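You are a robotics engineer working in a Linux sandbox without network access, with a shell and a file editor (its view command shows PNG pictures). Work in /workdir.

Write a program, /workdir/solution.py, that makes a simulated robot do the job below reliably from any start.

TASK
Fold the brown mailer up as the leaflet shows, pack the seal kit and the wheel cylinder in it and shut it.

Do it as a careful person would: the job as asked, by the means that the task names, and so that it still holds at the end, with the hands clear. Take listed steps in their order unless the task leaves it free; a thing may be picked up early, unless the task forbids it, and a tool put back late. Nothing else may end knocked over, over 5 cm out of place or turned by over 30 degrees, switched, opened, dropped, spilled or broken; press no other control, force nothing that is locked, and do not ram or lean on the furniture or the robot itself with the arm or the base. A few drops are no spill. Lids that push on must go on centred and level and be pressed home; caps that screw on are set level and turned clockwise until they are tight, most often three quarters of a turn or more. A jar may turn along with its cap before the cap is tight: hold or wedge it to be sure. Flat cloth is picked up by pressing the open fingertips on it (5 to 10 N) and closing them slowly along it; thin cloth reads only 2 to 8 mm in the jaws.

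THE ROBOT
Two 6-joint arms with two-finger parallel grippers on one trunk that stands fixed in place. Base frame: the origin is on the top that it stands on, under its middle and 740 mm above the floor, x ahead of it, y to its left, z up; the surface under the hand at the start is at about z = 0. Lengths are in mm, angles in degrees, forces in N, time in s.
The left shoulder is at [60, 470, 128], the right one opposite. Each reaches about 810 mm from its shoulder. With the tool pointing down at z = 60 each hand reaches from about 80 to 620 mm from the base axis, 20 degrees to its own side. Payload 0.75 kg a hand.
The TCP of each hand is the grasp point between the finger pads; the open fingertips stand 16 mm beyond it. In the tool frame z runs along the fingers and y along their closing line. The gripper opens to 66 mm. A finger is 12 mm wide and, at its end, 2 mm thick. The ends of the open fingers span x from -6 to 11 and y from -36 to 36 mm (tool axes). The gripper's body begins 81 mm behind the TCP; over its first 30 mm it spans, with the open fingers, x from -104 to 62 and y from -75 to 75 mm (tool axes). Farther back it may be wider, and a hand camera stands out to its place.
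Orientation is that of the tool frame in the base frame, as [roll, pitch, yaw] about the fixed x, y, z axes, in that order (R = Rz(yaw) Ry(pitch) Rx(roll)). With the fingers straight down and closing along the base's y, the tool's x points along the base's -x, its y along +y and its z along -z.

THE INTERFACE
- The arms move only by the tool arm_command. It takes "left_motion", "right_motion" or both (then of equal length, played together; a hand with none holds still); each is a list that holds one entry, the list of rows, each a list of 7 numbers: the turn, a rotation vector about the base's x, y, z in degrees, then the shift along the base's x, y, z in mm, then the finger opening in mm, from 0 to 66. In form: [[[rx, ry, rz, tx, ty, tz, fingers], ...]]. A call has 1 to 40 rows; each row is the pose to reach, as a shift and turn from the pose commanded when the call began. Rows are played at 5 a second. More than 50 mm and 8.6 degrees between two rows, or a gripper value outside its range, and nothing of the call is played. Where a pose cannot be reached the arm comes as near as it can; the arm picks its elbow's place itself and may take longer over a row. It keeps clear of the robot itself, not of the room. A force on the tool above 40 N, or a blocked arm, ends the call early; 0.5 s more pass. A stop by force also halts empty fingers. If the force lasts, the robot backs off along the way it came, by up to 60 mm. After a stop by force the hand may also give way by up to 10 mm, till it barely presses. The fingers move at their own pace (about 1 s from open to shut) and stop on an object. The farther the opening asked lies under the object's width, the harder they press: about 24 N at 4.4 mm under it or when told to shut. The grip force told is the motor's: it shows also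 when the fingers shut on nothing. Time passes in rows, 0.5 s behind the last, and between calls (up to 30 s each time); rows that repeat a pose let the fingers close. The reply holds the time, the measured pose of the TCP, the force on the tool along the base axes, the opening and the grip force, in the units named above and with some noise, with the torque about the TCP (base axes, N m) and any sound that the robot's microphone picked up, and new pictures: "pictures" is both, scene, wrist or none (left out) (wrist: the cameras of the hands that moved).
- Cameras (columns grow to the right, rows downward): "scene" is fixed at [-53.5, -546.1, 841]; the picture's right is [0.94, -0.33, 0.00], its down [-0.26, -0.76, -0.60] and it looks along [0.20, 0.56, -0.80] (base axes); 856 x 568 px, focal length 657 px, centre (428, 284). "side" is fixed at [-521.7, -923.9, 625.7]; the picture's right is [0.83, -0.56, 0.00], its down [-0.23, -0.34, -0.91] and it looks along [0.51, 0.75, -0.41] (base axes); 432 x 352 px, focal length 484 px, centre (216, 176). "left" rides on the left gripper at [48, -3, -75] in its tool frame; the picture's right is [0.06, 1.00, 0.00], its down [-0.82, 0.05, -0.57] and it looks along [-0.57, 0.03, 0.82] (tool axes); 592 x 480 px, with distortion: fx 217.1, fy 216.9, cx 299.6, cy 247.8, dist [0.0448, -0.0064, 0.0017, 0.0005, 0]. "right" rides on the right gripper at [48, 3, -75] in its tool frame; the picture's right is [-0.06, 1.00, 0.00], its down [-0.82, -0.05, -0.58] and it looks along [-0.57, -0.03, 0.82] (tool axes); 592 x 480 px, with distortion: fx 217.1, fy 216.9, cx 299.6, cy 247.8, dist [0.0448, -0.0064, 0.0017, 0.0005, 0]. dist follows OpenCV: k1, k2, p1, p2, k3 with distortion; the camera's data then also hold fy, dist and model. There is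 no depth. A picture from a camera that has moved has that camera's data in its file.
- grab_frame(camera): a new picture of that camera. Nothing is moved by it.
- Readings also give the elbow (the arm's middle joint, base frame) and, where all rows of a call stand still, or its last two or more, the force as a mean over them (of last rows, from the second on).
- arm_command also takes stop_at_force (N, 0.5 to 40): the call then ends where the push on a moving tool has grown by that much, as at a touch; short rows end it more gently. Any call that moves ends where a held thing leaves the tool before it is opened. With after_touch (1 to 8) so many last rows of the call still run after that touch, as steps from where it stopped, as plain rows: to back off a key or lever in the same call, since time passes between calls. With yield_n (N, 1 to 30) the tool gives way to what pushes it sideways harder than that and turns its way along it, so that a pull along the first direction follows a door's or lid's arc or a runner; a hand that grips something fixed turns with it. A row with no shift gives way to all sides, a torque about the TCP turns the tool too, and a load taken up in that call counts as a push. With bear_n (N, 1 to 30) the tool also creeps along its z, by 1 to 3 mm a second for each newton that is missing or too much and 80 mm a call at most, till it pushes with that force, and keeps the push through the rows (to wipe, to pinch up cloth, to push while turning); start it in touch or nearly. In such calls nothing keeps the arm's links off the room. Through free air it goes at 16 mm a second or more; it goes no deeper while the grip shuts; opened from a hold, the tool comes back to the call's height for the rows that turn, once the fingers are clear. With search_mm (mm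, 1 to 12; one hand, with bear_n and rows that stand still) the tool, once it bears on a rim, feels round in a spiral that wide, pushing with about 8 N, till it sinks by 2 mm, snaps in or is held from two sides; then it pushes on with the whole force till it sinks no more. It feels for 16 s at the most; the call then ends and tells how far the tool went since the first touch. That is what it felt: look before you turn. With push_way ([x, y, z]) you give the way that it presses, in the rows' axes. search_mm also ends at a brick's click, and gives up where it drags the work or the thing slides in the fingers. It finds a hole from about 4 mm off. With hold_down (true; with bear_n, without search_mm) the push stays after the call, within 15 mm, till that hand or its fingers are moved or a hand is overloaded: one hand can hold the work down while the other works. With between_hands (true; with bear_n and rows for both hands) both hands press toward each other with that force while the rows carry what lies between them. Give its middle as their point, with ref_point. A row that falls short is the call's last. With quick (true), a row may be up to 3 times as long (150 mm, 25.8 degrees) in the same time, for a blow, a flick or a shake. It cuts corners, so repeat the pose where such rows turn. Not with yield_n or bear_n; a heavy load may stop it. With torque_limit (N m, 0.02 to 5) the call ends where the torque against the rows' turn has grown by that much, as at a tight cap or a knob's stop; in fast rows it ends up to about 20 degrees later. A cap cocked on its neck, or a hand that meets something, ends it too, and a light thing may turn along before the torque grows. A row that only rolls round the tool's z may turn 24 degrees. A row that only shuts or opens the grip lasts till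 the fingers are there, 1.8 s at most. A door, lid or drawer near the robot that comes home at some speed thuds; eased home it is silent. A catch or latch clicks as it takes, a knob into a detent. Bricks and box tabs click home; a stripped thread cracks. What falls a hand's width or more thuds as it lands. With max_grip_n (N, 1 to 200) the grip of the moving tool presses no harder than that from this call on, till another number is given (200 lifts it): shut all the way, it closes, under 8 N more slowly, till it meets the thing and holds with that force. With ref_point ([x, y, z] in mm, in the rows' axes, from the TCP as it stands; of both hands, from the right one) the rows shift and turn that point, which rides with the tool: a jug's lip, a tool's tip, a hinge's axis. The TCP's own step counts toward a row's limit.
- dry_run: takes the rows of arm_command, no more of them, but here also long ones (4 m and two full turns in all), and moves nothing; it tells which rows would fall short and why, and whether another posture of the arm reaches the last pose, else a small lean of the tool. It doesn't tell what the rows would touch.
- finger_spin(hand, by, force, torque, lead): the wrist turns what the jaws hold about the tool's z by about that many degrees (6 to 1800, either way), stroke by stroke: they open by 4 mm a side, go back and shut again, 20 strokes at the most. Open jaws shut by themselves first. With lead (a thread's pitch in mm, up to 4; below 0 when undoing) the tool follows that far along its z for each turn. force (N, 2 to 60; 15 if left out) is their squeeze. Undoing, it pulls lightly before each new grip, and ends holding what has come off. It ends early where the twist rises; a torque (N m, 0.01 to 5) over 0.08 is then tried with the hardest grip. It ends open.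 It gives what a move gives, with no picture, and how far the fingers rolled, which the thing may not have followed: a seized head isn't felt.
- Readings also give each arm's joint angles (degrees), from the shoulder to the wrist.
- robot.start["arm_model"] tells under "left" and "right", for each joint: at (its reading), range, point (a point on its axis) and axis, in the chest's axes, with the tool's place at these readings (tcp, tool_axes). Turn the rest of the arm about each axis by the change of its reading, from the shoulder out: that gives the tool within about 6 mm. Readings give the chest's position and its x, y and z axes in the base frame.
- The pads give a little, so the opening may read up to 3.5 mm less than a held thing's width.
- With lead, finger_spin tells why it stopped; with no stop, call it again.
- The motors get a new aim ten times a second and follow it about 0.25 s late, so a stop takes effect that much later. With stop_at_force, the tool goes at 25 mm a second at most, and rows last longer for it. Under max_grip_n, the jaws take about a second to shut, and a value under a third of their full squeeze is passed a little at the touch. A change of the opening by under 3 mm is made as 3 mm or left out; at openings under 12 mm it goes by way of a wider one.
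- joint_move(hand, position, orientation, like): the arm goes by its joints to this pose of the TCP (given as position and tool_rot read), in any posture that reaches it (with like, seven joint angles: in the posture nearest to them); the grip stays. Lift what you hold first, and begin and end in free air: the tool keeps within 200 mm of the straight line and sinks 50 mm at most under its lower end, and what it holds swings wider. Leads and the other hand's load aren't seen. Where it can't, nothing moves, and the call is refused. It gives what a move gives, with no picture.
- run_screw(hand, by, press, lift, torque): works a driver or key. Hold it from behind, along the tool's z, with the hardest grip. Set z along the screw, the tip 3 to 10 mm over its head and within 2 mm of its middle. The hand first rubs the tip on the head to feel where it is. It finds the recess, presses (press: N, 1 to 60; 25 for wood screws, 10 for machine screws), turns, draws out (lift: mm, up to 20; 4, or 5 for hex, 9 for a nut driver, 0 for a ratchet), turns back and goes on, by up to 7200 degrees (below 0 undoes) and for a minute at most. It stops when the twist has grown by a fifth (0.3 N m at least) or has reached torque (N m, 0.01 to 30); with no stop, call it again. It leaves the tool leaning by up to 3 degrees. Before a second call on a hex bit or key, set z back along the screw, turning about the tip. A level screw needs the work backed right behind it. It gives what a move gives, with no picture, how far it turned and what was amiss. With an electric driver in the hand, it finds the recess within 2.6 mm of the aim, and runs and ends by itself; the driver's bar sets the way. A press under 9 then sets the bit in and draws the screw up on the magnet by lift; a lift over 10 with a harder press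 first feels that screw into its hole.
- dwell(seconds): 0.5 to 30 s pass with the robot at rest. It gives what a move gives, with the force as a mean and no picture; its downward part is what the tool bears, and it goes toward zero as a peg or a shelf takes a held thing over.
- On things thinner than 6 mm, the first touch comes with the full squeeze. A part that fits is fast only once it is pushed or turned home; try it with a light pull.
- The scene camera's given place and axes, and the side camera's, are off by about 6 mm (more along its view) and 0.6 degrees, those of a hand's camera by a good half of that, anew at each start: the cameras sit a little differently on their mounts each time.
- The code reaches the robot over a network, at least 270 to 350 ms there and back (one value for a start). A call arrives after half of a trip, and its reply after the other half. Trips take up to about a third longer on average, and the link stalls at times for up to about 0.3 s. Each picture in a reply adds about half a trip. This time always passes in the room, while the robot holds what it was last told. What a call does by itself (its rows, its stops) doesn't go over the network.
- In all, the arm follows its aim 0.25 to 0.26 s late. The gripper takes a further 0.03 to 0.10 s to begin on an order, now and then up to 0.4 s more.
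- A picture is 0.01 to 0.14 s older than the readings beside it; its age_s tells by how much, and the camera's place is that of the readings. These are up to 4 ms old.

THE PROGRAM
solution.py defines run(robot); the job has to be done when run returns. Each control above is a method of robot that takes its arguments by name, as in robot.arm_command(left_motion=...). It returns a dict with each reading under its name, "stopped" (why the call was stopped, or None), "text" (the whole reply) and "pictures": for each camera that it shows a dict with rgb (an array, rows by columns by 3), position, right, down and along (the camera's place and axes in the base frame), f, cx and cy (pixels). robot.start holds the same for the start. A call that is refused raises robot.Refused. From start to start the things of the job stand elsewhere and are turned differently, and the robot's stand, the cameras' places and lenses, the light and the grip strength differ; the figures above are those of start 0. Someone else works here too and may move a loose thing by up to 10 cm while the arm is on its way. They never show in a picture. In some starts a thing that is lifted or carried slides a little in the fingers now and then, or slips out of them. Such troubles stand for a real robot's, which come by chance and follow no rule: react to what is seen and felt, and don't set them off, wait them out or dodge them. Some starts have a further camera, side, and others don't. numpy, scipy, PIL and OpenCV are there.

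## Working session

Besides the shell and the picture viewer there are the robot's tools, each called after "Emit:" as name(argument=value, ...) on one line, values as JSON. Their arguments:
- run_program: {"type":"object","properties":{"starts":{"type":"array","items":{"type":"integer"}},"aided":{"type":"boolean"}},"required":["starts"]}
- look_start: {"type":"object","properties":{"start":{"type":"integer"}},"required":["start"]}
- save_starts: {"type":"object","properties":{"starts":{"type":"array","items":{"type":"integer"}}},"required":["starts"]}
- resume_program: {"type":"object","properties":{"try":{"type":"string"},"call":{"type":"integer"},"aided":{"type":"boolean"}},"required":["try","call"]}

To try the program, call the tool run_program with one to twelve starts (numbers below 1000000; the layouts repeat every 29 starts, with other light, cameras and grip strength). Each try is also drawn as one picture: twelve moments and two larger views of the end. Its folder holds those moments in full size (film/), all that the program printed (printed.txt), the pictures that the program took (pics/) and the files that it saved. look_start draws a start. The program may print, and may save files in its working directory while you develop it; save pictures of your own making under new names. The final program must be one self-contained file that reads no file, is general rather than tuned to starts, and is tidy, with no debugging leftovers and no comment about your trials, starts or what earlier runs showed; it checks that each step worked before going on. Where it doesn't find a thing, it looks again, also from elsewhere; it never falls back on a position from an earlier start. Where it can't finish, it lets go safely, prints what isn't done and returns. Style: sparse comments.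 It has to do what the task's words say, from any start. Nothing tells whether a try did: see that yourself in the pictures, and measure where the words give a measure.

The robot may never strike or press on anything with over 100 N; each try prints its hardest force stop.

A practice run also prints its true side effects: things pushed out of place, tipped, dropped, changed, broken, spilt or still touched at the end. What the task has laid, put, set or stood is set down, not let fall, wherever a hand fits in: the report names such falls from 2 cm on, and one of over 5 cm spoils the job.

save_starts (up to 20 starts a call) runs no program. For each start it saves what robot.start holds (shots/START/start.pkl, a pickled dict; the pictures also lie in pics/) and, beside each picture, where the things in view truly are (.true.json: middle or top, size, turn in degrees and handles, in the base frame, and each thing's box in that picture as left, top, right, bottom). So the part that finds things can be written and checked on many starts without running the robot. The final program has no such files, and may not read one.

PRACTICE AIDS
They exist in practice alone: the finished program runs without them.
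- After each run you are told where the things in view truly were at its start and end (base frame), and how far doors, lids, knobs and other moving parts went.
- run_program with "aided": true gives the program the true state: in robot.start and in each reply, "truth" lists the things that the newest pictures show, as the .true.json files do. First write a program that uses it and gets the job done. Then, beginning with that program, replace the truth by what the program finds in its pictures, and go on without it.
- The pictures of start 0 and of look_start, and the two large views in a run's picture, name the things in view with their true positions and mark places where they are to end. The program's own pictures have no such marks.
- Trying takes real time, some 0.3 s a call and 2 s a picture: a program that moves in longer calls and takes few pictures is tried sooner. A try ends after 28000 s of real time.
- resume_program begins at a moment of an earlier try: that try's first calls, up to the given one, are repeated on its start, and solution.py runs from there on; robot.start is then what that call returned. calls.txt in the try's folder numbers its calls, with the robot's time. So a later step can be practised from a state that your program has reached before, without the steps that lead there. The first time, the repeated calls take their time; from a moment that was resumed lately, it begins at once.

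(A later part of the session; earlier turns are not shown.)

```bash
cd /workdir; cat dev/job.py
```

```text
TOUR = [((285, 280, 210, 35, 0, -35), (295, 10, 190, 70, 5, -65)), ((195, 215, 135, 180, 55, -150), (135, -50, 100, 115, 15, -85)),
        ((235, 190, 140, -80, 55, 135), (155, -95, 110, 160, 45, -110)), ((105, 270, 150, -60, 55, -140), (215, -35, 110, 40, 35, 155)),
        ((140, 255, 105, 5, 45, 180), (315, 45, 185, 125, 40, 25)), ((245, 290, 130, -135, 35, -10), (215, -95, 160, 75, 45, -10))]
def start(b):
    """Finds the blank, and from pictures of it the errors of the arms and of the cameras."""
    def overview():
        v = take_view(b, 'scene', (.1, .01)); return v if find_flat(v, A(150, 150, 0), (200, 180)) else None
    for _ in range(3):
        b.rigs = {k: Guess(np.zeros(18), SCENE_DOUBT if k == 'scene' else ARM_DOUBT) for k in ('left', 'right', 'scene')}
        first = overview(); views = [first] if first else []; place = Guess(first.place.x if first else (150, 150, 0), (60, 60, 30))
        for poses in TOUR:
            b.go({h: h.swing(A(*k[:3]), aim(*k[3:]), 66) for h, k in zip(b.hands, poses)}, speed=42, turn=7.8)
            for h in b.hands:
                h.learn(); v = take_view(b, h.name, (.35, .1))
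                if find_flat(v, place.x, (40, 12) if views else (200, 180)):
                    if not views: place = Guess(v.place.x, (60, 60, 30))
                    views.append(v); flat = calibrate(views, place); h.real = h.kin.warped(b.rigs[h.name].x)
                else: log('  tour miss', h.name, support([v]))
        last = first and overview()
        if last and np.abs(last.place.x - place.x).max() > 4 or min(sum(v.hand is h for v in views) for h in b.hands) < 4: log('  again'); continue
        pin(b, place)
        refine(views, flat, (3, 3)); good, seen = support(views)
        if good > .85 * seen: break
    else: raise Failed
    for h in b.hands: h.real = h.kin.warped(b.rigs[h.name].x)
    log('  cal', place.x, good, seen, *(b.rigs[k].x for k in b.rigs), np.sqrt(np.mean([v.own.x ** 2 for v in views], 0)) * 10)
    b.rigs = {k: Guess(g.x, 1e-3) for k, g in b.rigs.items()}; b.box.p, b.box.yaw = A(*place.x[:2], 0), place.x[2]
DEPTH = cv2.distanceTransform(cv2.morphologyEx(np.uint8(PANEL_MAP >= 0), cv2.MORPH_CLOSE, np.ones((5, 5))), cv2.DIST_L2, 5)
def depth(P):
    """How far points lie inside the flat blank's outline."""
    u, v = np.clip(P[..., :2] + CHART, 0, 499).astype(int).T; return DEPTH[v, u].T
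def drag(b, x, y, goal, hands, tol):
    """Moves the flat blank with hands that press on it already. It takes two to turn it. It draws back early and goes forward late."""
    m = b.box
    for _ in range(4):
        yaw = goal if len(hands) > 1 else m.yaw
        if abs(yaw - m.yaw) < tol * .42 and np.linalg.norm(A(x, y, 0) - m.p) < tol or min(depth(m.local(h.tip())) for h in hands) < 11: break
        spot = {h: (m.local(h.tip()), h.aimed()[0] - h.tip()) for h in hands}
        turn, step = (yaw - m.yaw) * 1.12, (A(x, y, 0) - m.p) * 1.05; n = int(max(abs(turn) / 3, np.linalg.norm(step) / 10)) + 1
        pace = lambda t: A(t if turn < 8 else t * t if step[0] > 0 else 1 - (1 - t) ** 3, t, t)
        def at(p, lead, t):
            shift = step * pace(t) + Rz(m.yaw + turn * t) @ p - m.way(*p)
            return m.at(*p) + shift + lead * (1 - t, 1 - t, 1) + unit(shift) * 7 * t,
        before = A(*m.p[:2], m.yaw); b.go({h: [at(*spot[h], k / n) for k in range(1, n + 1)] for h in hands}, bear_n=8, **DOWNWARD); show(b, 'moved', *hands)
        look(b, place=A(x, y, yaw), was=before)
SPOTS = np.array([p for p in grid(range(-100, 260, 10), range(-210, 211, 10), (3,)) if depth(p) > 16])
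def turn1(b):
    """Slides the flat blank to where the left hand can get at its flaps."""
    m, L, R = b.box, b.L, b.R; stance = {L: aim(-10, 0, 0), R: aim(108, 30, 0)}; goal = A(*STATIONS['back']); b.station = 'back'
    for k in range(10):
        turn = (goal[2] - m.yaw + 180) % 360 - 180; m.yaw = goal[2] - turn
        if abs(turn) < 4 + k / 3 and np.linalg.norm(m.p[:2] - goal[:2]) < 10 + k: return
        for part in [f for f in (1, .7, .5, .3) if abs(turn) * f < 52] + [0]:
            yaw = m.yaw + turn * part; end = A(min(goal[0], 372 - 280 * np.cos(np.radians(max(abs(yaw) - 16, 0)))), goal[1], 0)
            P = np.array([SPOTS @ Rz(m.yaw).T + m.p, SPOTS @ Rz(yaw).T + end]); x, y = P[..., 0], P[..., 1]; slip = (P[1] - P[0]) @ Rz((m.yaw + yaw) / 2)
            safe = np.minimum(depth(SPOTS + .17 * slip), depth(SPOTS + .35 * slip)) > 14
            far = np.linalg.norm(P[..., :2] - L.kin.point[0][:2], axis=2).min(0); left = safe & (far > 215) & ((x > 70) & (x < 280) & (np.hypot(x, y) > 170)).all(0); right = safe & ((x > 135) & (x < 285) & (np.abs(y - 50) < 75)).all(0)
            gap = np.where(left[:, None] & right, (y[:, :, None] - y[:, None]).min(0), 0) if part else -np.linalg.norm(SPOTS[:, None], axis=2) + 999 * left[:, None]
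            i, j = np.unravel_index((gap + (gap > 165) * (200 + 1.3 * np.minimum(far, 275)[:, None])).argmax(), gap.shape)
            if gap[i, j] > 165: break
        spots = {L: SPOTS[i], R: SPOTS[j]} if part else {L: SPOTS[i]}; goals = lambda: {h: (m.at(*p), stance[h]) for h, p in spots.items()}; log('  stage', part, end, yaw, *spots.values(), gap[i, j])
        b.go({h: h.swing(p + 90 * UP, Q, 0) for h, (p, Q) in goals().items()}); before = m.p; look(b)
        if np.linalg.norm(m.p - before) > 15: continue
        try: hold(b, goals(), 6, 'drag'); drag(b, *end[:2], yaw, list(spots), 6 if part == 1 else 14); let_go(b, spots, 70); look(b)
        except Blocked:
            for h in spots: back_out(b, h)
            look(b, place=A(*end[:2], yaw), was=A(*m.p[:2], m.yaw))
    raise Failed
def flip(b, h, hinge, out, length, Q, to=36):
    """Bends a flat flap up: one fingertip presses on the card by the crease, the jaws draw the other against the flap's edge,
    and the hand turns about the crease. Q gives the hand for each tilt."""
    off = pad(Q(15), 66); other = lambda: h.tip(TIP - (off - TIP) * h.width() / 66); mine = lambda: h.tip(TIP + (off - TIP) * h.width() / 66); tilt = 1.8
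    def tell(t): log('   ', t, 'out', b.box.local(mine()), 'in', b.box.local(other()), 'tilt %.1f' % tilt, 'F', (h.get('force') @ Rz(b.box.yaw)).round(), 'w', h.width(), h.get('gripper_force'))
    for gap in A(0, 4, 8) + (2.5 if give(h) > .45 else 5):
        touch(b, h, hinge + out * (length + gap), Q(7), off); table = mine()[2]
        if table < .7: break
    force = float(np.interp(give(h), (.3, .6), (11, 14))); p = h.aimed(off)[0] + 2 * UP; b.go({h: [(p, Q(7)), (p - 2 * out, Q(tilt))]}, off=off, hold=0); b.go({h: [(None,)]}, hold=6, bear_n=force, **DOWNWARD); tell('down'); card = other()[2]
    for _ in range(5):
        miss = mine()[2] - table - max(0, other()[2] - card)
        if -.3 < miss < .4: break
        tilt += (miss - .1) * .7; b.go({h: [(None, Q(tilt))]}, off=2 * TIP - off, hold=2, bear_n=force, **DOWNWARD)
    b.go({h: [(None, None, 45)]}, hold=4, max_grip_n=force * .7); tell('nip')
    p, R = h.true(); pivot = (hinge + 1.5 * UP - p) @ R
    if h.width() > 54.5:
        b.go({h: [(h.aimed(pivot)[0] - 11 * out, Q(tilt - to))]}, off=pivot, turn=4, bear_n=force * .75, hold=0, **DOWNWARD); tell('flip'); peek(b, 'flip', h.name)
    p, R = h.tip(pivot), h.aimed()[1]; rock = lambda a: rotv(out * a) @ R
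    b.go({h: [(p + 10 * UP, None, min(66, h.width() + 4)), (p + 17 * UP, rock(14), 66), (p + 22 * UP, rock(-14)), (p + 60 * UP + 14 * out, Q(0))]}, off=pivot, speed=12, hold=0, max_grip_n=200); b.resync(h)
FLAPS = dict(innerR=(A(-28, -160), 90, 63, 90), front=(A(-51.5, -38), 0, 65.1, -90), tuck=(A(216.1, -22), 180, 58.1, 90), innerL=(A(-10, 160), -90, 63, -90))
def raise_edge(b, h, name):
    """Sees to it that a finger fits under the edge of a flap."""
    m = b.box; at, heading, length, roll = FLAPS[name]; roll = roll if h is b.L else -90
    Q = lambda t: m.aim(heading, t, roll); off = pad(Q(15), 66); out = lambda: -m.way(*Rz(heading)[:, 0]); flat = at - length * Rz(heading)[:2, 0]; raised = lambda: m.on(name, *flat, 0)[2] > 6.5
    if raised(): return
    travel(b, h, (m.at(*flat, 60) + 10 * out(), Q(6)), grip=66, off=off); look(b)
    for _ in range(3):
        flip(b, h, m.at(*at, 0), out(), length, Q); look(b, **{name: 13})
        if raised(): return
    raise Blocked
def scoop(b, h, name, flat, heading, roll, skew=0):
    """Gets the lower finger under the raised edge of a flap."""
    raise_edge(b, h, name); m = b.box; R = m.aim(heading + skew, 40, roll); off = pad(R, 66); out = -m.way(*Rz(heading)[:, 0]); edge = m.on(name, *flat, 0); edge[2] = max(edge[2] * .3 + 1.5, edge[2] - 18)
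    travel(b, h, (edge + 12 * out + 60 * UP + 20 * out * (edge[2] > 10), R), grip=66, off=off)
    b.go({h: [(edge + 12 * out + 12 * UP,)]}, off=off, speed=14); b.settle({h: (edge + 10 * out + 5 * UP, R)}, off=off, n=1, tol=0); b.settle({h: (edge + 6 * out, R)}, off=off, n=2); show(b, 'low', h, off=off)
    b.go({h: [(edge - 17 * out,)]}, off=off, speed=6); show(b, 'under', h, off=off)
def flips(b):
    travel(b, b.R, (A(300, -150, 150), aim(90, 20, 0)))
    for name in ('innerR', 'front', 'tuck'): raise_edge(b, b.L, name)
def crease(b, h, name, at, a0, forces):
    """Folds a wall over nearly flat, as its crease springs back by half."""
    m = b.box; follow(b, h, arc(at, a0, 140), tries=0); p0 = h.tip(); way = m.way(-.3 * PANELS[name][2][0], 0, -.95); angles = np.arange(175, 120, -5)
    try:
        for f in forces:
            b.go({h: [(None,)]}, hold=7, bear_n=f, push_way=[*map(float, way)]); got = np.interp(h.tip()[2], [at(a)[0][2] for a in angles], angles)
            peek(b, 'deep%d' % f, 'scene', **{name: 160}); log('    got', got, 'F', h.get('force'), m.local(h.tip()))
            if got >= 159: break
        h.sunk(h.tip() - p0 + way * (f - 8) * give(h))
    except Blocked: pass
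    b.go({h: arc(at, 150, 75, 12)})
def hold_outer(b, u):
    m, R = b.box, b.R; Q = m.aim(85 if u < 0 else 97, 45, 0)
    if b.holding(R, u): return
    let_go(b, [R]); travel(b, R, (m.at(u, -155, 70), Q)); look(b); hold(b, {R: (m.at(u, -141, 3), Q)}, 18, u); look(b)
def chain(a): return dict(back=a, lid=a * .2, tuck=12)
def back_up(b):
    m, L = b.box, b.L; hold_outer(b, -8); scoop(b, L, 'tuck', (274.2, -22), 180, 90); Q = L.aimed()[1]; off = pad(Q, 66); at = lambda a: (m.on('tuck', 254, -22, 0, **chain(a)), Q)
    b.go({L: arc(at, m.angle['back'] + 2, 58, 6)}, off=off, speed=15); peek(b, 'up', 'scene', **chain(58))
    b.go({L: arc(at, 58, 22, 6) + [(at(20)[0] + m.way(45, 0, 0),)]}, off=off, speed=20); look(b, back=27, lid=1, tuck=10)
def back_over(b):
    """Lifts the lid with the finger deep under the tuck flap, so that its tip need not cross a crease, then slides down to the back wall."""
    m, L = b.box, b.L; hold_outer(b, -8); k = dict(m.angle); a0 = max(67, k['back'] - 6); stance = blend(m, 110, 170, (180, 48, 180), (180, 32, 180)); Q = stance(a0)
    at = lambda a: face(m, 'lid', np.interp(a, (95, 135), (129, 124)), -60, stance(a))(0, back=a); along, up = Q @ unit([.33, 0, -1]), Q @ unit([1, 0, .33])
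    def lift(t):
        now = dict(back=k['back'] + (a0 - k['back']) * t, lid=k['lid'] + 9 * t); P = np.array([m.on(n, u, -30, 0, **now) for n, u in (('lid', 199 + 4 * t), ('lid', 216), ('tuck', 274))])
        return P[0] + up * ((P - P[0]) @ up).min() - 9 * Q[:, 0], Q
    if k['back'] < 62:
        p = lift(0)[0] - 9 * up; travel(b, L, (p + 80 * along - 13 * up, Q)); b.go({L: [(p,)]}, speed=15); peek(b, 'under', 'scene')
        b.go({L: [lift(t) for t in np.linspace(0, 1, 7)]}, speed=15); peek(b, 'up', 'scene', back=a0, lid=9)
    else: travel(b, L, (at(a0)[0] + m.way(50, 0, 10), Q))
    b.go({L: [at(a0)]}, speed=12); peek(b, 'down', 'scene', back=66, lid=4, tuck=14)
    crease(b, L, 'back', at, a0, (20, 23, 25, 26)); b.go({L: [(at(75)[0] + m.way(30, 0, 0),)]}); b.resync(L); look(b, back=93, lid=1, bearL=-38, bearR=-38)
def turn2(b):
    m, L, R = b.box, b.L, b.R; let_go(b, [R], 70); travel(b, R, (A(270, -110, 150), aim(90, 30, 0)))
    pose = lambda: (m.on('tuck', 250, 5), rotv(m.way(0, 90 - m.angle['back'] - m.angle['lid'] - m.angle['tuck'], 0)) @ m.aim(-90, 14, 0))
    if L.tip()[2] < 200 and m.local(L.tip())[0] > 50: travel(b, L, (m.at(130, -30, 255), m.aim(-150, 20, 60)))
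    elif L.tip()[2] < 200: travel(b, L, (m.at(-70, 40, 265), pose()[1]))
    carry(b, L, pose, 'front', 14); travel(b, L, (m.at(-110, 40, 230), m.aim(-45, 10, -45)), grip=36)
def front_up(b):
    m, L = b.box, b.L; hold_outer(b, 6); scoop(b, L, 'front', (-116.6, -38), 0, -90, skew=-18); Q = L.aimed()[1]; off = pad(Q, 66); at = lambda a: (m.on('front', -100, -38, -5 * min(a / 45, 1), front=a), Q)
    follow(b, L, arc(at, 5, 92), off, tries=0); peek(b, 'up', 'scene', front=90)
    b.go({L: arc(at, 92, 40) + [(at(40)[0] + m.way(-30, 10, 5),), (at(40)[0] + m.way(-30, 10, 40),)]}, off=off); look(b, front=48)
def front_over(b):
    m, L = b.box, b.L; hold_outer(b, 6); at = lambda a: face(m, 'front', np.interp(a, (95, 135), (-104, -111)), -62, blend(m, 60, 170, (-32, 42, -160), (-26, 30, -160)))(a); a0 = max(m.angle['front'] - 3, 35); p, Q = at(a0)
    travel(b, L, (p + m.way(-22, 15, 50), Q), (p + m.way(-22, 5, 3), Q)); b.go({L: [(p,)]}, speed=12); peek(b, 'ready')
    crease(b, L, 'front', at, a0, (22, 24, 25, 26)); b.go({L: [(at(75)[0] + m.way(-20, 10, 60),)]}); b.resync(L); look(b, front=93, fearL=-38, fearR=-38)
def hold_in(b, s, v, force):
    """Straddles the front wall and presses on the floor with the inner finger."""
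    h = s.hold; Q = s.aim(-114, 22, 197) if s.k > 0 else s.aim(-136, 12, 198); p = s.at(-30, v, 3); off = finger(Q, s.way(1, 0, 0), 66)
    if b.holding(h, v): return
    if h in b.holds: b.go({h: [(h.tip() + 25 * UP,)]}, speed=15); b.resync(h)
    else: travel(b, h, (p + s.way(-75, 40, 100), Q), (p + s.way(-8, 0, 74), Q), grip=66, off=off); look(b)
    hold(b, {h: (s.at(-30, v, 3), Q)}, force, v); look(b)
def hold_ears(b, s): hold_in(b, s, *((14, 20) if s.k > 0 else (47, 20)))
def hold_side(b, s): hold_in(b, s, *((40, 18) if s.k > 0 else (47, 20)))
def hold_left(b):
    m = b.box; let_go(b, [b.R], 70); travel(b, b.R, (A(270, -110, 150), aim(90, 30, 0)))
    carry(b, b.L, lambda: (m.on('front', -92, 15), rotv(m.way(0, -4, 0)) @ m.aim(-90, 25, 180)), 'R', front=86)
def sweep(b, s, name, e, stance, more=()):
    """Sweeps an ear round from the side with the inner face of one finger, low down, so that its wall does not lean."""
    h = s.work; hold_ears(b, s)
    def at(a, r, z, w):
        Q = stance(a); side = finger(Q, s.way(e, 0, 0), w) - TIP
        return s.at(e * (51.5 - r * np.sin(np.radians(a))), -88 - r * np.cos(np.radians(a)), z) - Q @ side, Q, w
    p, Q, _ = at(-68, 45, 17, 60); travel(b, h, (p + s.way(-15 * e, -70, 50), Q), (p + s.way(0, -40, 8), Q), grip=60); b.go({h: [(p,)]}, speed=12); peek(b, 'ready')
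    way = [at(*k) for k in ((-50, 26, 17, 60), (-20, 24, 17, 60), (5, 26, 17, 44), (25, 30, 19, 28), (42, 33, 21, 28), (58, 34, 23, 28), (74, 34, 25, 28), (90, 34, 27, 28), *more)]
    follow(b, h, way, tries=1, most=10); peek(b, 'ear', 'scene', **{s.n(name): 145 if more else 90})
< truncated lines 176-221 >
...at(-10, -85, 19),)]}, speed=12); way = ()
    lag = steer(b, h, [at(*k) for k in way[:-4]]) + steer(b, h, [at(*k) for k in way[-4:]], m.way(1, 0, 0), renew=False)
    b.go({h: [(s.at(-10, -85, 20 + lag[2]) + lag * A(1, 1, 0), Q(4), 0)]}, hold=8, renew=False); peek(b, 'pinch', h.name, **s.all(outer=90, top=76, inner=103, fear=90, bear=90)); show(b, 'pinch', h)
    seat(b, s); sprung = [] if s.end in b.seated else [s.all(outer=55, top=58, inner=39), s.all(outer=44, top=34, inner=82)]
    if sprung: travel(b, h, (s.at(-10, -110, 165), Q(4)), (s.at(-10, -230, 130), s.aim(90, 45, 0)), grip=66)
    look(b, others=sprung, **s.all(outer=90, top=76, inner=103, fear=90, bear=90))
def seat(b, s):
    """The jaws slide down the side wall with a light grip, which drags its tab into the slot."""
    h = s.work; move = lambda by, **kw: b.go({h: [(h.aimed()[0] + by,)]}, renew=False, **kw)
    for grip, force, pull in ((10, 22, 0), (13, 26, 3)):
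        if pull:
            move(0, hold=3, max_grip_n=6)
            for _ in range(3): move((22 - h.tip()[2]) * UP, speed=8)
        h.rebase(); move(0, hold=4, max_grip_n=grip)
        try: move(s.way(0, -pull, 0), hold=8, bear_n=force, **DOWNWARD)
        except Blocked: pass
        peek(b, 'bear', h.name, **s.all(top=80, inner=99)); show(b, 'bear', h)
        if b.clicks: b.seated.add(s.end); break
    move(15 * UP, speed=8, hold=0); b.go({h: [(None, None, 34)]}, hold=3, renew=False); move(80 * UP, speed=15, hold=0, max_grip_n=200); b.resync(h)
def wall_pose(s, lean): return s.at(-8, -83.5, 44), rotv(s.m.way(0, -lean, 0)) @ s.aim(90, 0, 90)
def cross(b):
    m, s = b.box, Side(b, 'R'); let_go(b, [b.L], 110); travel(b, b.L, (m.at(-30, 120, 190), b.L.aimed()[1]), grip=66)
    carry(b, b.R, lambda: wall_pose(s, 16), 'L'); park(b, s)
def flip_left(b): raise_edge(b, b.L, 'innerL')
def hold_right(b):
    travel(b, b.L, (b.box.at(-20, 230, 150), b.box.aim(-90, 30, 0))); hold_ears(b, Side(b, 'L'))
def leave(b):
    L, R, m = b.L, b.R, b.box; travel(b, L, (m.at(-40, 230, 190), m.aim(-90, 20, 0))); let_go(b, [R], 120); look(b)
BOARD = 12
GOODS = {KIT: dict(along=4, lean=0, width=46, v=-19), CYLINDER: dict(along=17, lean=12, width=26, v=37)}
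def sight(b, name, near, reach): return locate(take_view(b, 'right', SLACK['right']), name, A(*near[:2], BOARD), reach)
def in_tray(m, p): return (np.abs(m.local(p)[:2]) < (54, 86)).all()
def seek(b, name):
    """Looks for a thing from several places."""
    for p in (A(210, -170, 210), A(150, -260, 210), A(290, -270, 210), A(230, -50, 240), A(170, -130, 150)):
        travel(b, b.R, (A(*b.R.tip()[:2], max(b.R.tip()[2], 170)), b.R.aimed()[1]), (p, aim(90, 0, 0)), grip=66); found = sight(b, name, A(180, -130), 290); log('  seek', name, found)
        if found: return found
def awkward(b, p, R):
    """The cost of a pose of the right hand: how far its wrist rolls, and how near its body comes to the pole, the arm's foot and the mailer."""
    q = b.R.real.solve(p, R); F = layout(A(*b.box.p[:2], b.box.yaw), b.box.angle.values()); rim = np.einsum('nij,nj->ni', F[0][RIM_PANEL, :, :2], RIM_AT) + F[1][RIM_PANEL]
    room = lambda P: min(np.linalg.norm(P - np.clip(P, *np.transpose(part)), axis=1).min() for part in HAND_BODY)
    gap = min(room((P - p) @ R) - r for P, r in ((np.linspace((0, 0, 50), (-45, 0, 330), 20), 46), (b.R.kin.point[0] * grid([1], [1], (.3, .7, 1)), 75), (rim, 0)))
    return 999 if q is None else abs(q[5]) + 20 * max(0, abs(q[5]) - 150) + 12 * max(0, 30 - gap)
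def grasp(name, yaw): return Rz(yaw) @ rotv([GOODS[name]['lean'], 0, 0]) @ aim(0, 13 + GOODS[name]['along'] / 3, 180)
def laden(h, name): return -6 < h.width() - GOODS[name]['width'] < 19
def pick(b, name, p, yaw):
    """Takes a thing across its width, beside its middle. Returns how high above its foot the fingertips are, or None."""
    h, k = b.R, GOODS[name]; spot = lambda z, a=0: p + Rz(yaw + a) @ A(k['along'], 0, z); yaw += min((0, 180), key=lambda a: awkward(b, spot(24, a), grasp(name, yaw + a)))
    travel(b, h, (spot(160), grasp(name, yaw)), grip=66)
    for z, doubt in ((110, 30), (48, 12)):
        b.go({h: [(spot(z), grasp(name, yaw))]}, speed=20); h.learn(); found = sight(b, name, p, 45); log('  sight', z, found)
        if not found or np.linalg.norm(found[0] - p) > doubt: return None
        p, yaw = found[0], yaw + (found[1] - yaw + 90) % 180 - 90
    Q = grasp(name, yaw); b.settle({h: (spot(34), Q)}); b.go({h: [(spot(22),), (spot(14), Q, k['width'] + 17)]}, speed=8); sink(b, h, -4)
    low = -sole(Q, h.grip)[2]; b.settle({h: (h.tip() + 1.5 * UP, Q)}, n=1); b.go({h: [(None, None, 0)]}, hold=7); show(b, 'grip', h)
    if not laden(h, name): b.go({h: [(None, None, 66)]}, hold=4); return None
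    b.load = name; b.go({h: [(h.aimed()[0] + 130 * UP,)]}, speed=15); peek(b, 'lifted', 'right')
    return low + 1.5
def set_down(b, h, z):
    """Lowers what the hand holds till it rests, and lets go."""
    sink(b, h, z); show(b, 'down', h); peek(b, 'down', 'right'); b.go({h: [(None, None, min(66, h.width() + 12))]}, hold=4); b.load = None; b.go({h: [(h.aimed()[0] + 90 * UP,)]}, speed=15)
def stow(b, name, low):
    """Carries the held thing into the tray. Tells whether it got there."""
    m, h, k = b.box, b.R, GOODS[name]; shift = 0; pose = lambda z: (m.at(k['along'] - shift, k['v'], 3 + low + z), grasp(name, m.yaw))
    for _ in range(3):
        try:
            p, Q = pose(85); way = [(A(*h.tip()[:2], 140), h.aimed()[1]), (p + m.way(-10, -60, 30), Q), (p, Q)]
            travel(b, h, *way[2 * in_tray(m, h.tip()):]); look(b)
            if not laden(h, name): return False
            b.settle({h: pose(80)}); shift = slide(take_view(b, 'right', SLACK['right']), name, h.tip() - m.way(k['along'], 0, low), m.yaw); log('  slide', shift)
            b.settle({h: pose(72)}, n=2); b.go({h: [pose(24)]}, speed=12); b.settle({h: pose(20)}, n=1, tol=2); b.go({h: [pose(9)]}, speed=6)
            if not laden(h, name): return False
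            set_down(b, h, low - 3); return True
        except Blocked:
            if not b.load: return True
            b.go({h: [(A(*h.tip()[:2], 120),)]}, speed=12)
    raise Failed
def put(b, name):
    m, h = b.box, b.R; fell = None
    for _ in range(6):
        found = seek(b, name)
        if in_tray(m, found[0]) if found else fell: return
        if not found: continue
        try: low = pick(b, name, *found)
        except Blocked: low = None; back_out(b, h)
        if low and laden(h, name) and stow(b, name, low): return
        b.load = None; fell = fell or low and in_tray(m, h.tip())
    raise Failed
def pack(b):
    m, h = b.box, b.R
    for name in GOODS:
        if name not in b.packed: put(b, name); b.packed.add(name); placed(b, name)
    travel(b, h, (m.at(-50, -60, 130), h.aimed()[1]), (m.at(-60, -200, 150), m.aim(90, 30, 0))); look(b)
def park(b, s): travel(b, s.work, (s.at(-50, -270, 150), s.aim(90, 30, 0)), grip=36)
def grip_wall(b, s):
    """Takes the side wall in the jaws and bears down on it. The other hand lets go of its wall."""
    h = s.work; p, Q = wall_pose(s, 33)
    if b.holding(h, 'wall'): return
    loose(b, Side(b, 'L' if s.k > 0 else 'R')); travel(b, h, (p - 100 * Q[:, 2] + s.way(0, -60, 0), Q), grip=40); clasp(b, h, lambda: wall_pose(s, 33)); b.press([h], 12, 'wall'); show(b, 'wall', h); look(b)
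def loose(b, s):
    if b.holding(s.work, 'wall'): unclasp(b, s.work); park(b, s)
def wing(b, s):
    """Turns a wing in with the flank of a finger on its edge, then pinches it flat on the lid."""
    m, h = b.box, s.work; grip_wall(b, Side(b, 'L' if s.k > 0 else 'R')); lid = m.angle['lid']; Q = lambda heading: s.aim(heading, np.interp(heading, (60, 103), (36, 56)), 0)
    def at(a, give, heading):
        m.angle['lid'] = lid + give; return s.face('wing', 160, -115, Q(heading))(a)
    p, R = at(s.angle('wing') - 16, 0, 90); travel(b, h, (p + s.way(0, -70, 40), R)); b.go({h: [(p,)]}, speed=15); h.learn(); peek(b, 'ready')
    steer(b, h, [at(*k) for k in ((15, 7, 88), (30, 12, 76), (45, 15, 62), (60, 14, 55), (75, 12, 60), (90, 8, 80))]); m.angle['lid'] = max(lid, 0); R = Q(103)
    at = lambda a, w, R=R: (s.on('wing', 168, -117, -2, wing=a) - R @ (finger(R, s.way(-1, 0, 0), w) - TIP), R, w)
    way = [at(*k) for k in ((90, 64), (104, 54), (120, 45), (138, 36), (154, 27))]; lag = steer(b, h, [at(90, 64, Q(85))] + way)
    b.go({h: [(s.on('lid', 168, -42, 3) + lag, R, 0)]}, hold=7); peek(b, 'pinch', h.name, **s.all(wing=175))
    b.go({h: way[::-1] + [(way[0][0] + s.way(0, -50, 30),)]}, speed=14); look(b, **s.all(wing=97, lid=0))
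def astride(m, tilt): return rotv(m.way(0, tilt, 0)) @ m.aim(-90, np.interp(tilt, (-25, 0), (16, 32)), 0)
def tuck_down(b):
    """Folds the tuck flap by pressing down on its edge with the flat of a finger, which leaves the lid standing."""
    m, h = b.box, b.L; loose(b, Side(b, 'R')); Q = m.aim(-22, 63, -90); k = m.angle; under = TIP + A(0, 2 + .44 * 22, 0) * -np.sign(Q[2, 1]) - A(0, 0, 22)
    at = lambda lid, a: (m.on('tuck', 274, 10, 0, lid=lid, tuck=a) - Q @ (under - TIP), Q); p = at(k['lid'], k['tuck'])[0]
    travel(b, h, (p + m.way(-70, 110, 10), Q), (p + m.way(-55, 65, 14), Q)); look(b); p = at(k['lid'], k['tuck'])[0]
    b.go({h: [(p + m.way(-40, 20, 18),), (p + 14 * UP,)]}); b.settle({h: (p + 10 * UP, Q)}, n=1); peek(b, 'ready')
    way = [at(*k) for k in ((k['lid'], k['tuck']), (k['lid'], 28), (0, 45), (0, 62), (0, 80))] + [(m.on('tuck', 252, 0, -2, lid=0, tuck=a), Q) for a in (98, 115, 135)]
    steer(b, h, way); b.go({h: way[:2:-1] + [(way[3][0] + m.way(-30, 60, 25),)]}, speed=14); look(b, lid=0, tuck=72)
def corner(m, lid, a, tilt, r=29):
    """The jaws astride the crease between lid and tuck flap, the front finger r from it on the flap."""
    Q = astride(m, tilt); y = Q[:, 1] * np.sign(Q[:, 1] @ m.way(1, 0, 0)); p = m.on('tuck', 216 + r, 10, 0, lid=lid, tuck=a); F, t = m.frames(lid=lid)['lid']
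    w = (t - p) @ F[:, 2] / (y @ F[:, 2]); return p + y * w / 2, Q, w
def close(b):
    """Takes the corner of lid and tuck flap in the jaws, leads the flap in behind the front wall, and presses the lid home."""
    m, h = b.box, b.L; Q = lambda t: astride(m, t); k = m.angle
    at = lambda lid, a, r, t, w, off=1.5: (m.on('tuck', 216 + r, 10, -off, lid=lid, tuck=a) - Q(t) @ (finger(Q(t), m.way(-1, 0, 0), w) - TIP), Q(t), w)
    p = at(k['lid'], k['tuck'], 36, 0, 66, 18)[0]; travel(b, h, (p + m.way(-15, 140, 10), Q(0)), (p + m.way(0, 110, 10), Q(0)), grip=66); look(b)
    p = at(k['lid'], k['tuck'], 36, 0, 66, 18)[0]; b.go({h: [(p + m.way(0, 80, 10),), (p,)]}); h.learn(); peek(b, 'ready')
    steer(b, h, [at(*k) for k in ((k['lid'] + 4, 82, 36, 4, 66), (6, 100, 32, 10, 60), (6, 120, 29, 16, 46))])
    steer(b, h, [corner(m, lid, 122, tilt) for lid, tilt in ((6, 20), (18, 10), (30, -2), (42, -13), (52, -22), (60, -26), (67, -28))])
    at = lambda a, t, w: (m.on('lid', 190, 10, -1, lid=a) - Q(t) @ (finger(Q(t), m.way(1, 0, 0), w) - TIP), Q(t), w)
    steer(b, h, [at(*k) for k in ((67, -12, 48), (68, 2, 66), (75, 8, 66), (82, 10, 66), (88, 10, 66), (92, 10, 66), (95, 10, 66))]); show(b, 'shut', h)
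    b.go({h: [(h.tip() + 80 * UP,)]}, speed=10); b.call('dwell', seconds=3); look(b, lid=90, tuck=92, wingL=90, wingR=90)
def side_steps(end):
    yield ear_b1, end, dict(bear=(30, 130))
    yield ear_b2, end, dict(bear=(82, 130))
    yield ear_f, end, dict(fear=(80, 130))
    yield side_up, end, dict(outer=(20, 80))
    if end == 'R': yield from ((front_upright, end, dict(front=(85, 90.5))), (back_upright, end, dict(back=(85, 90))))
    yield side_over, end, dict(outer=(82, 100), inner=(70, 115))
STEPS = [(start, '', {}), (turn1, '', {}), (flips, '', {}), (back_up, '', dict(back=(15, 110))), (back_over, '', dict(back=(88, 110))), (turn2, '', {}),
         (front_up, '', dict(front=(30, 110))), (front_over, '', dict(front=(88, 110))), (hold_left, '', {}), *side_steps('R'), (lid_back, 'R', dict(lid=(-40, -7))),
         (cross, '', {}), (flip_left, '', {}), (hold_right, '', {}), *side_steps('L'), (leave, '', {}), (pack, '', {}),
         (wing, 'R', dict(wing=(88, 130))), (wing, 'L', dict(wing=(88, 130))), (tuck_down, '', dict(tuck=(62, 120))), (close, '', dict(lid=(86, 100)))]
MOVERS = dict(back=turn1, front=turn2, R=hold_left, L=cross)
def astray(b):
    if not b.station or b.station == 'back' and b.box.angle['back'] > 12: return False
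    x, y, yaw = STATIONS[b.station]; return max(abs(yaw - b.box.yaw) / 11, np.linalg.norm(A(x, y, 0) - b.box.p) / 30) > (1.6 if b.packed else 1)
def clear(b):
    for h in b.hands: unclasp(b, h) if b.holding(h, 'wall') else let_go(b, [h], 110)
def recover(b, lost, **expect):
    """Draws the hands back and finds the mailer anew, if need be from further off."""
    for k in range(4):
        try:
            if lost: clear(b)
            for h in b.hands:
                if h not in b.holds: back_out(b, h)
            for h, y in zip(b.hands, (330, -90)) if k else ():
                travel(b, h, (A(*h.tip()[:2], max(h.tip()[2], 200)), h.aimed()[1]), (A(190 + 45 * k, y, 240), aim(-90 * np.sign(y), 15, 0)), grip=66)
            return look(b, 30, **expect)
        except Blocked: lost = True
    raise Failed
def perform(b, step, end, goal):
    """Does a step until the creases stand within its goal."""
    s = Side(b, end or 'R'); goal = s.all(**goal); within = lambda: all(lo <= b.box.angle[k] <= hi for k, (lo, hi) in goal.items())
    met = lambda: within() and (step is not side_over or end in b.seated)
    for _ in range(4):
        if goal and met(): return
        try:
            if step not in MOVERS.values() and astray(b): log('  ASTRAY'); clear(b); MOVERS[b.station](b)
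            step(b, s) if end else step(b)
            if met(): return
            log('  NOT MET', {k: round(b.box.angle[k]) for k in goal})
        except Blocked as cause:
            log('  BLOCKED', type(cause).__name__); peek(b, 'blocked', 'scene', 'left', 'right')
            if step is start: raise Failed
            recover(b, isinstance(cause, Lost), **{k: (b.box.angle[k] + lo) / 2 for k, (lo, _) in goal.items()})
    if not (goal and within()): raise Failed
    if not met(): b.seated.add(end); print('A side wall is shut, but its tab was not heard to click.')
def withdraw(b):
    for _ in range(2):
        try:
            if b.load: set_down(b, b.R, 0)
            clear(b)
            for h in b.hands: back_out(b, h)
            return
        except Blocked: continue
def run(robot):
    b = Bot(robot)
    for step, end, goal in STEPS:
        try: perform(b, step, end, goal)
        except (Failed, robot.Refused, np.linalg.LinAlgError):
            todo = ['folding the tray'] * (len(b.seated) < 2) + ['packing the ' + name for name in GOODS if name not in b.packed] + ['shutting the lid']
            print('Stopped at %s. Not done: %s.' % (step.__name__, ', '.join(todo))); break
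    withdraw(b)
```

```bash
cd /workdir; sed -n 174,224p dev/job.py
```

```text
    way = [at(*k) for k in ((-50, 26, 17, 60), (-20, 24, 17, 60), (5, 26, 17, 44), (25, 30, 19, 28), (42, 33, 21, 28), (58, 34, 23, 28), (74, 34, 25, 28), (90, 34, 27, 28), *more)]
    follow(b, h, way, tries=1, most=10); peek(b, 'ear', 'scene', **{s.n(name): 145 if more else 90})
    b.go({h: way[:6:-1] + ([(s.at(-22, -102, 30),), (s.at(-25, -130, 90),)] if more else [(s.at(15 * e, -125, 27),), (s.at(10 * e, -170, 70),)])}, speed=20); look(b, **(s.all(fear=85, front=80 if s.k > 0 else 88) if more else s.all(bear=48)))
def ear_b1(b, s): sweep(b, s, 'bear', 1, lambda a: s.aim(85, 53, 0))
def ear_b2(b, s):
    m, h = b.box, s.work; hold_ears(b, s); lean = 80 if s.k > 0 else 90; m.angle['back'] = lean; R0, R1 = ((34, 40, 155), (41, 45, 155)) if s.k > 0 else [(26, 35, 147)] * 2
    at = s.face('bear', 82.5, -121, blend(s, -35, 145, R0, R1), top=26); a0 = s.angle('bear') - 15; p, Q = at(a0)
    travel(b, h, (p + s.way(-15, -60, 25), Q), (p + s.way(-10, -28, 0), Q)); b.go({h: [(p,)]}, speed=15); peek(b, 'ready')
    follow(b, h, arc(at, a0, 168, 16), tries=1, most=10); peek(b, 'over', 'scene', **s.all(bear=163))
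    b.go({h: arc(at, 168, 60, 14) + [(s.at(10, -150, 50),)]}); look(b, **s.all(bear=87, back=lean))
def ear_f(b, s): sweep(b, s, 'fear', -1, blend(s, 90, 150, (78, 50, -8), (91, 48, -8)), [(102, 34, 29, 0), (116, 35, 31, 0), (128, 35, 33, 0), (140, 36, 33, 0), (152, 36, 33, 0), (164, 36, 33, 0), (176, 36, 33, 0)])
def upright(b, s, name):
    """Nudges the front or back wall to just short of upright, where the side wall fits over its ear."""
    m, h = b.box, s.work; hold_side(b, s); Q = s.aim(88, 30, 0) if name == 'front' else s.aim(80, 50, 0); over = {1: 2 if name == 'front' else 5.5, -1: -3}
    def at(a, way):
        if name == 'front': return s.face('front', -102, -58, Q, inner=way < 0)(a)
        return s.face('lid', 200, -60, Q, inner=way < 0)(m.angle['lid'], back=a)
    for _ in range(4):
        a = m.angle[name]; way = np.sign(88 - a); p = at(a - way * (11 if name == 'front' else 5), way)[0]; via = [(p + s.way(0, -75, 50), Q), (p + s.way(0, -20, 30), Q)]
        if 85.8 < a < (91 if name == 'front' else 90): break
        travel(b, h, *via); b.settle({h: (p, Q)}, n=2); follow(b, h, [at(87.5 + way * over[way], way)], tries=2, most=6, near=1); peek(b, 'nudge', 'scene')
        b.go({h: [(p,)] + via[::-1]}, speed=12); look(b, 5, **{name: 87}); over[way] += np.clip((87.5 - m.angle[name]) * way, -4, 4)
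def front_upright(b, s): upright(b, s, 'front')
def back_upright(b, s): upright(b, s, 'back')
def lid_back(b, s):
    """Bends the lid back, out of the hands' way."""
    m, h = b.box, s.work; hold_side(b, s); Q = s.aim(38, 42, 150); k = dict(m.angle); mix = lambda name, to, t: k[s.n(name)] + (to - k[s.n(name)]) * t
    at = lambda t: (s.on('wing', 188, -100, 7, lid=mix('lid', -42, t), wing=mix('wing', -28, t)), Q)
    travel(b, h, (at(-.25)[0] + s.way(0, -10, 0), Q)); b.go({h: [at(t) for t in np.linspace(0, 1, 5)]}, speed=15); peek(b, 'bent', 'scene', lid=-40, wingR=-25)
    b.go({h: [at(t) for t in (.75, .5, .25, 0)] + [(s.at(0, -130, 150),)]}, speed=15); look(b, **s.all(lid=-14, wing=-3))
def curl(a): return dict(outer=a, top=6 + a * .06, inner=10 + a * .2)
def side_up(b, s):
    h = s.work; b.clicks = 0; hold_side(b, s); scoop(b, h, s.n('inner'), (-6, -223 * s.k), 90 * s.k, -90 * s.k); Q = h.aimed()[1]; off = pad(Q, 66); at = lambda a: (s.on('inner', -6, -200, 0, **curl(a)), Q)
    b.go({h: arc(at, s.angle('outer') + 2, 74, 8)}, off=off, speed=15); peek(b, 'up', 'scene', **s.all(**curl(74)))
    b.go({h: arc(at, 74, 25, 8) + [(at(25)[0] + s.way(0, -45, z),) for z in (0, 90)]}, off=off, speed=20); look(b, **s.all(**curl(36)))
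def side_over(b, s):
    """Rolls the side flap over the ears with open jaws and pinches it shut. A flap that has sprung half open again is taken up from where it is."""
    m, h = b.box, s.work; hold_side(b, s); Q = lambda t: rotv(m.way(0, -15, 0)) @ s.aim(90, t, 90); lead = lambda w: finger(Q(0), s.way(0, 1, 0), w)
    at = lambda outer, g, tilt, w: (s.on('inner', -10, -213, 0, outer=outer, top=g * .47, inner=g * .53) - Q(tilt) @ (lead(w) - TIP), Q(tilt), w)
    way = (84, 50, 10, 66), (86, 75, 12, 66), (88, 100, 12, 64), (90, 120, 12, 56), (90, 135, 10, 48), (90, 148, 8, 39), (90, 158, 6, 31); bent = s.angle('top') + s.angle('inner')
    if bent < 75:
        e = s.on('inner', -10, -223, 0); top = lambda a: s.on('inner', -10, -223, 0, **curl(a)) + s.way(0, -6, -13)
        travel(b, h, (e + s.way(0, -60, 60), s.aim(90, 12, 0)), (e + s.way(0, -40, 0), Q(8)), (e + s.way(0, -25, -13), Q(8)), grip=66, off=lead(66)); h.learn()
        b.go({h: [(top(a),) for a in np.linspace(s.angle('outer'), 75, 4)]}, off=lead(66), speed=15); look(b, **s.all(**curl(75)))
    elif bent < 165 or s.angle('outer') < 80:
        rear = lambda a, t, w: (s.on('outer', -10, -132, 0, outer=a) + Q(t) @ (lead(w) - TIP), Q(t), w); a0 = s.angle('outer') - 10; way = way[3 + (bent > 125):]
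        travel(b, h, (rear(a0, 46, 66)[0] + s.way(0, -45, 60), Q(46)), grip=66); h.learn(); steer(b, h, [rear(a0, 46, 66), rear(a0 / 2 + 45, 46, 66), rear(90, 42, 66), rear(90, 24, 58)])
    else: travel(b, h, (s.at(-10, -85, 110), Q(4)), grip=40); b.settle({h: (s.at(-10, -85, 80), Q(4))}, n=2); b.go({h: [(s.at(-10, -85, 19),)]}, speed=12); way = ()
    lag = steer(b, h, [at(*k) for k in way[:-4]]) + steer(b, h, [at(*k) for k in way[-4:]], m.way(1, 0, 0), renew=False)
    b.go({h: [(s.at(-10, -85, 20 + lag[2]) + lag * A(1, 1, 0), Q(4), 0)]}, hold=8, renew=False); peek(b, 'pinch', h.name, **s.all(outer=90, top=76, inner=103, fear=90, bear=90)); show(b, 'pinch', h)
    seat(b, s); sprung = [] if s.end in b.seated else [s.all(outer=55, top=58, inner=39), s.all(outer=44, top=34, inner=82)]
```

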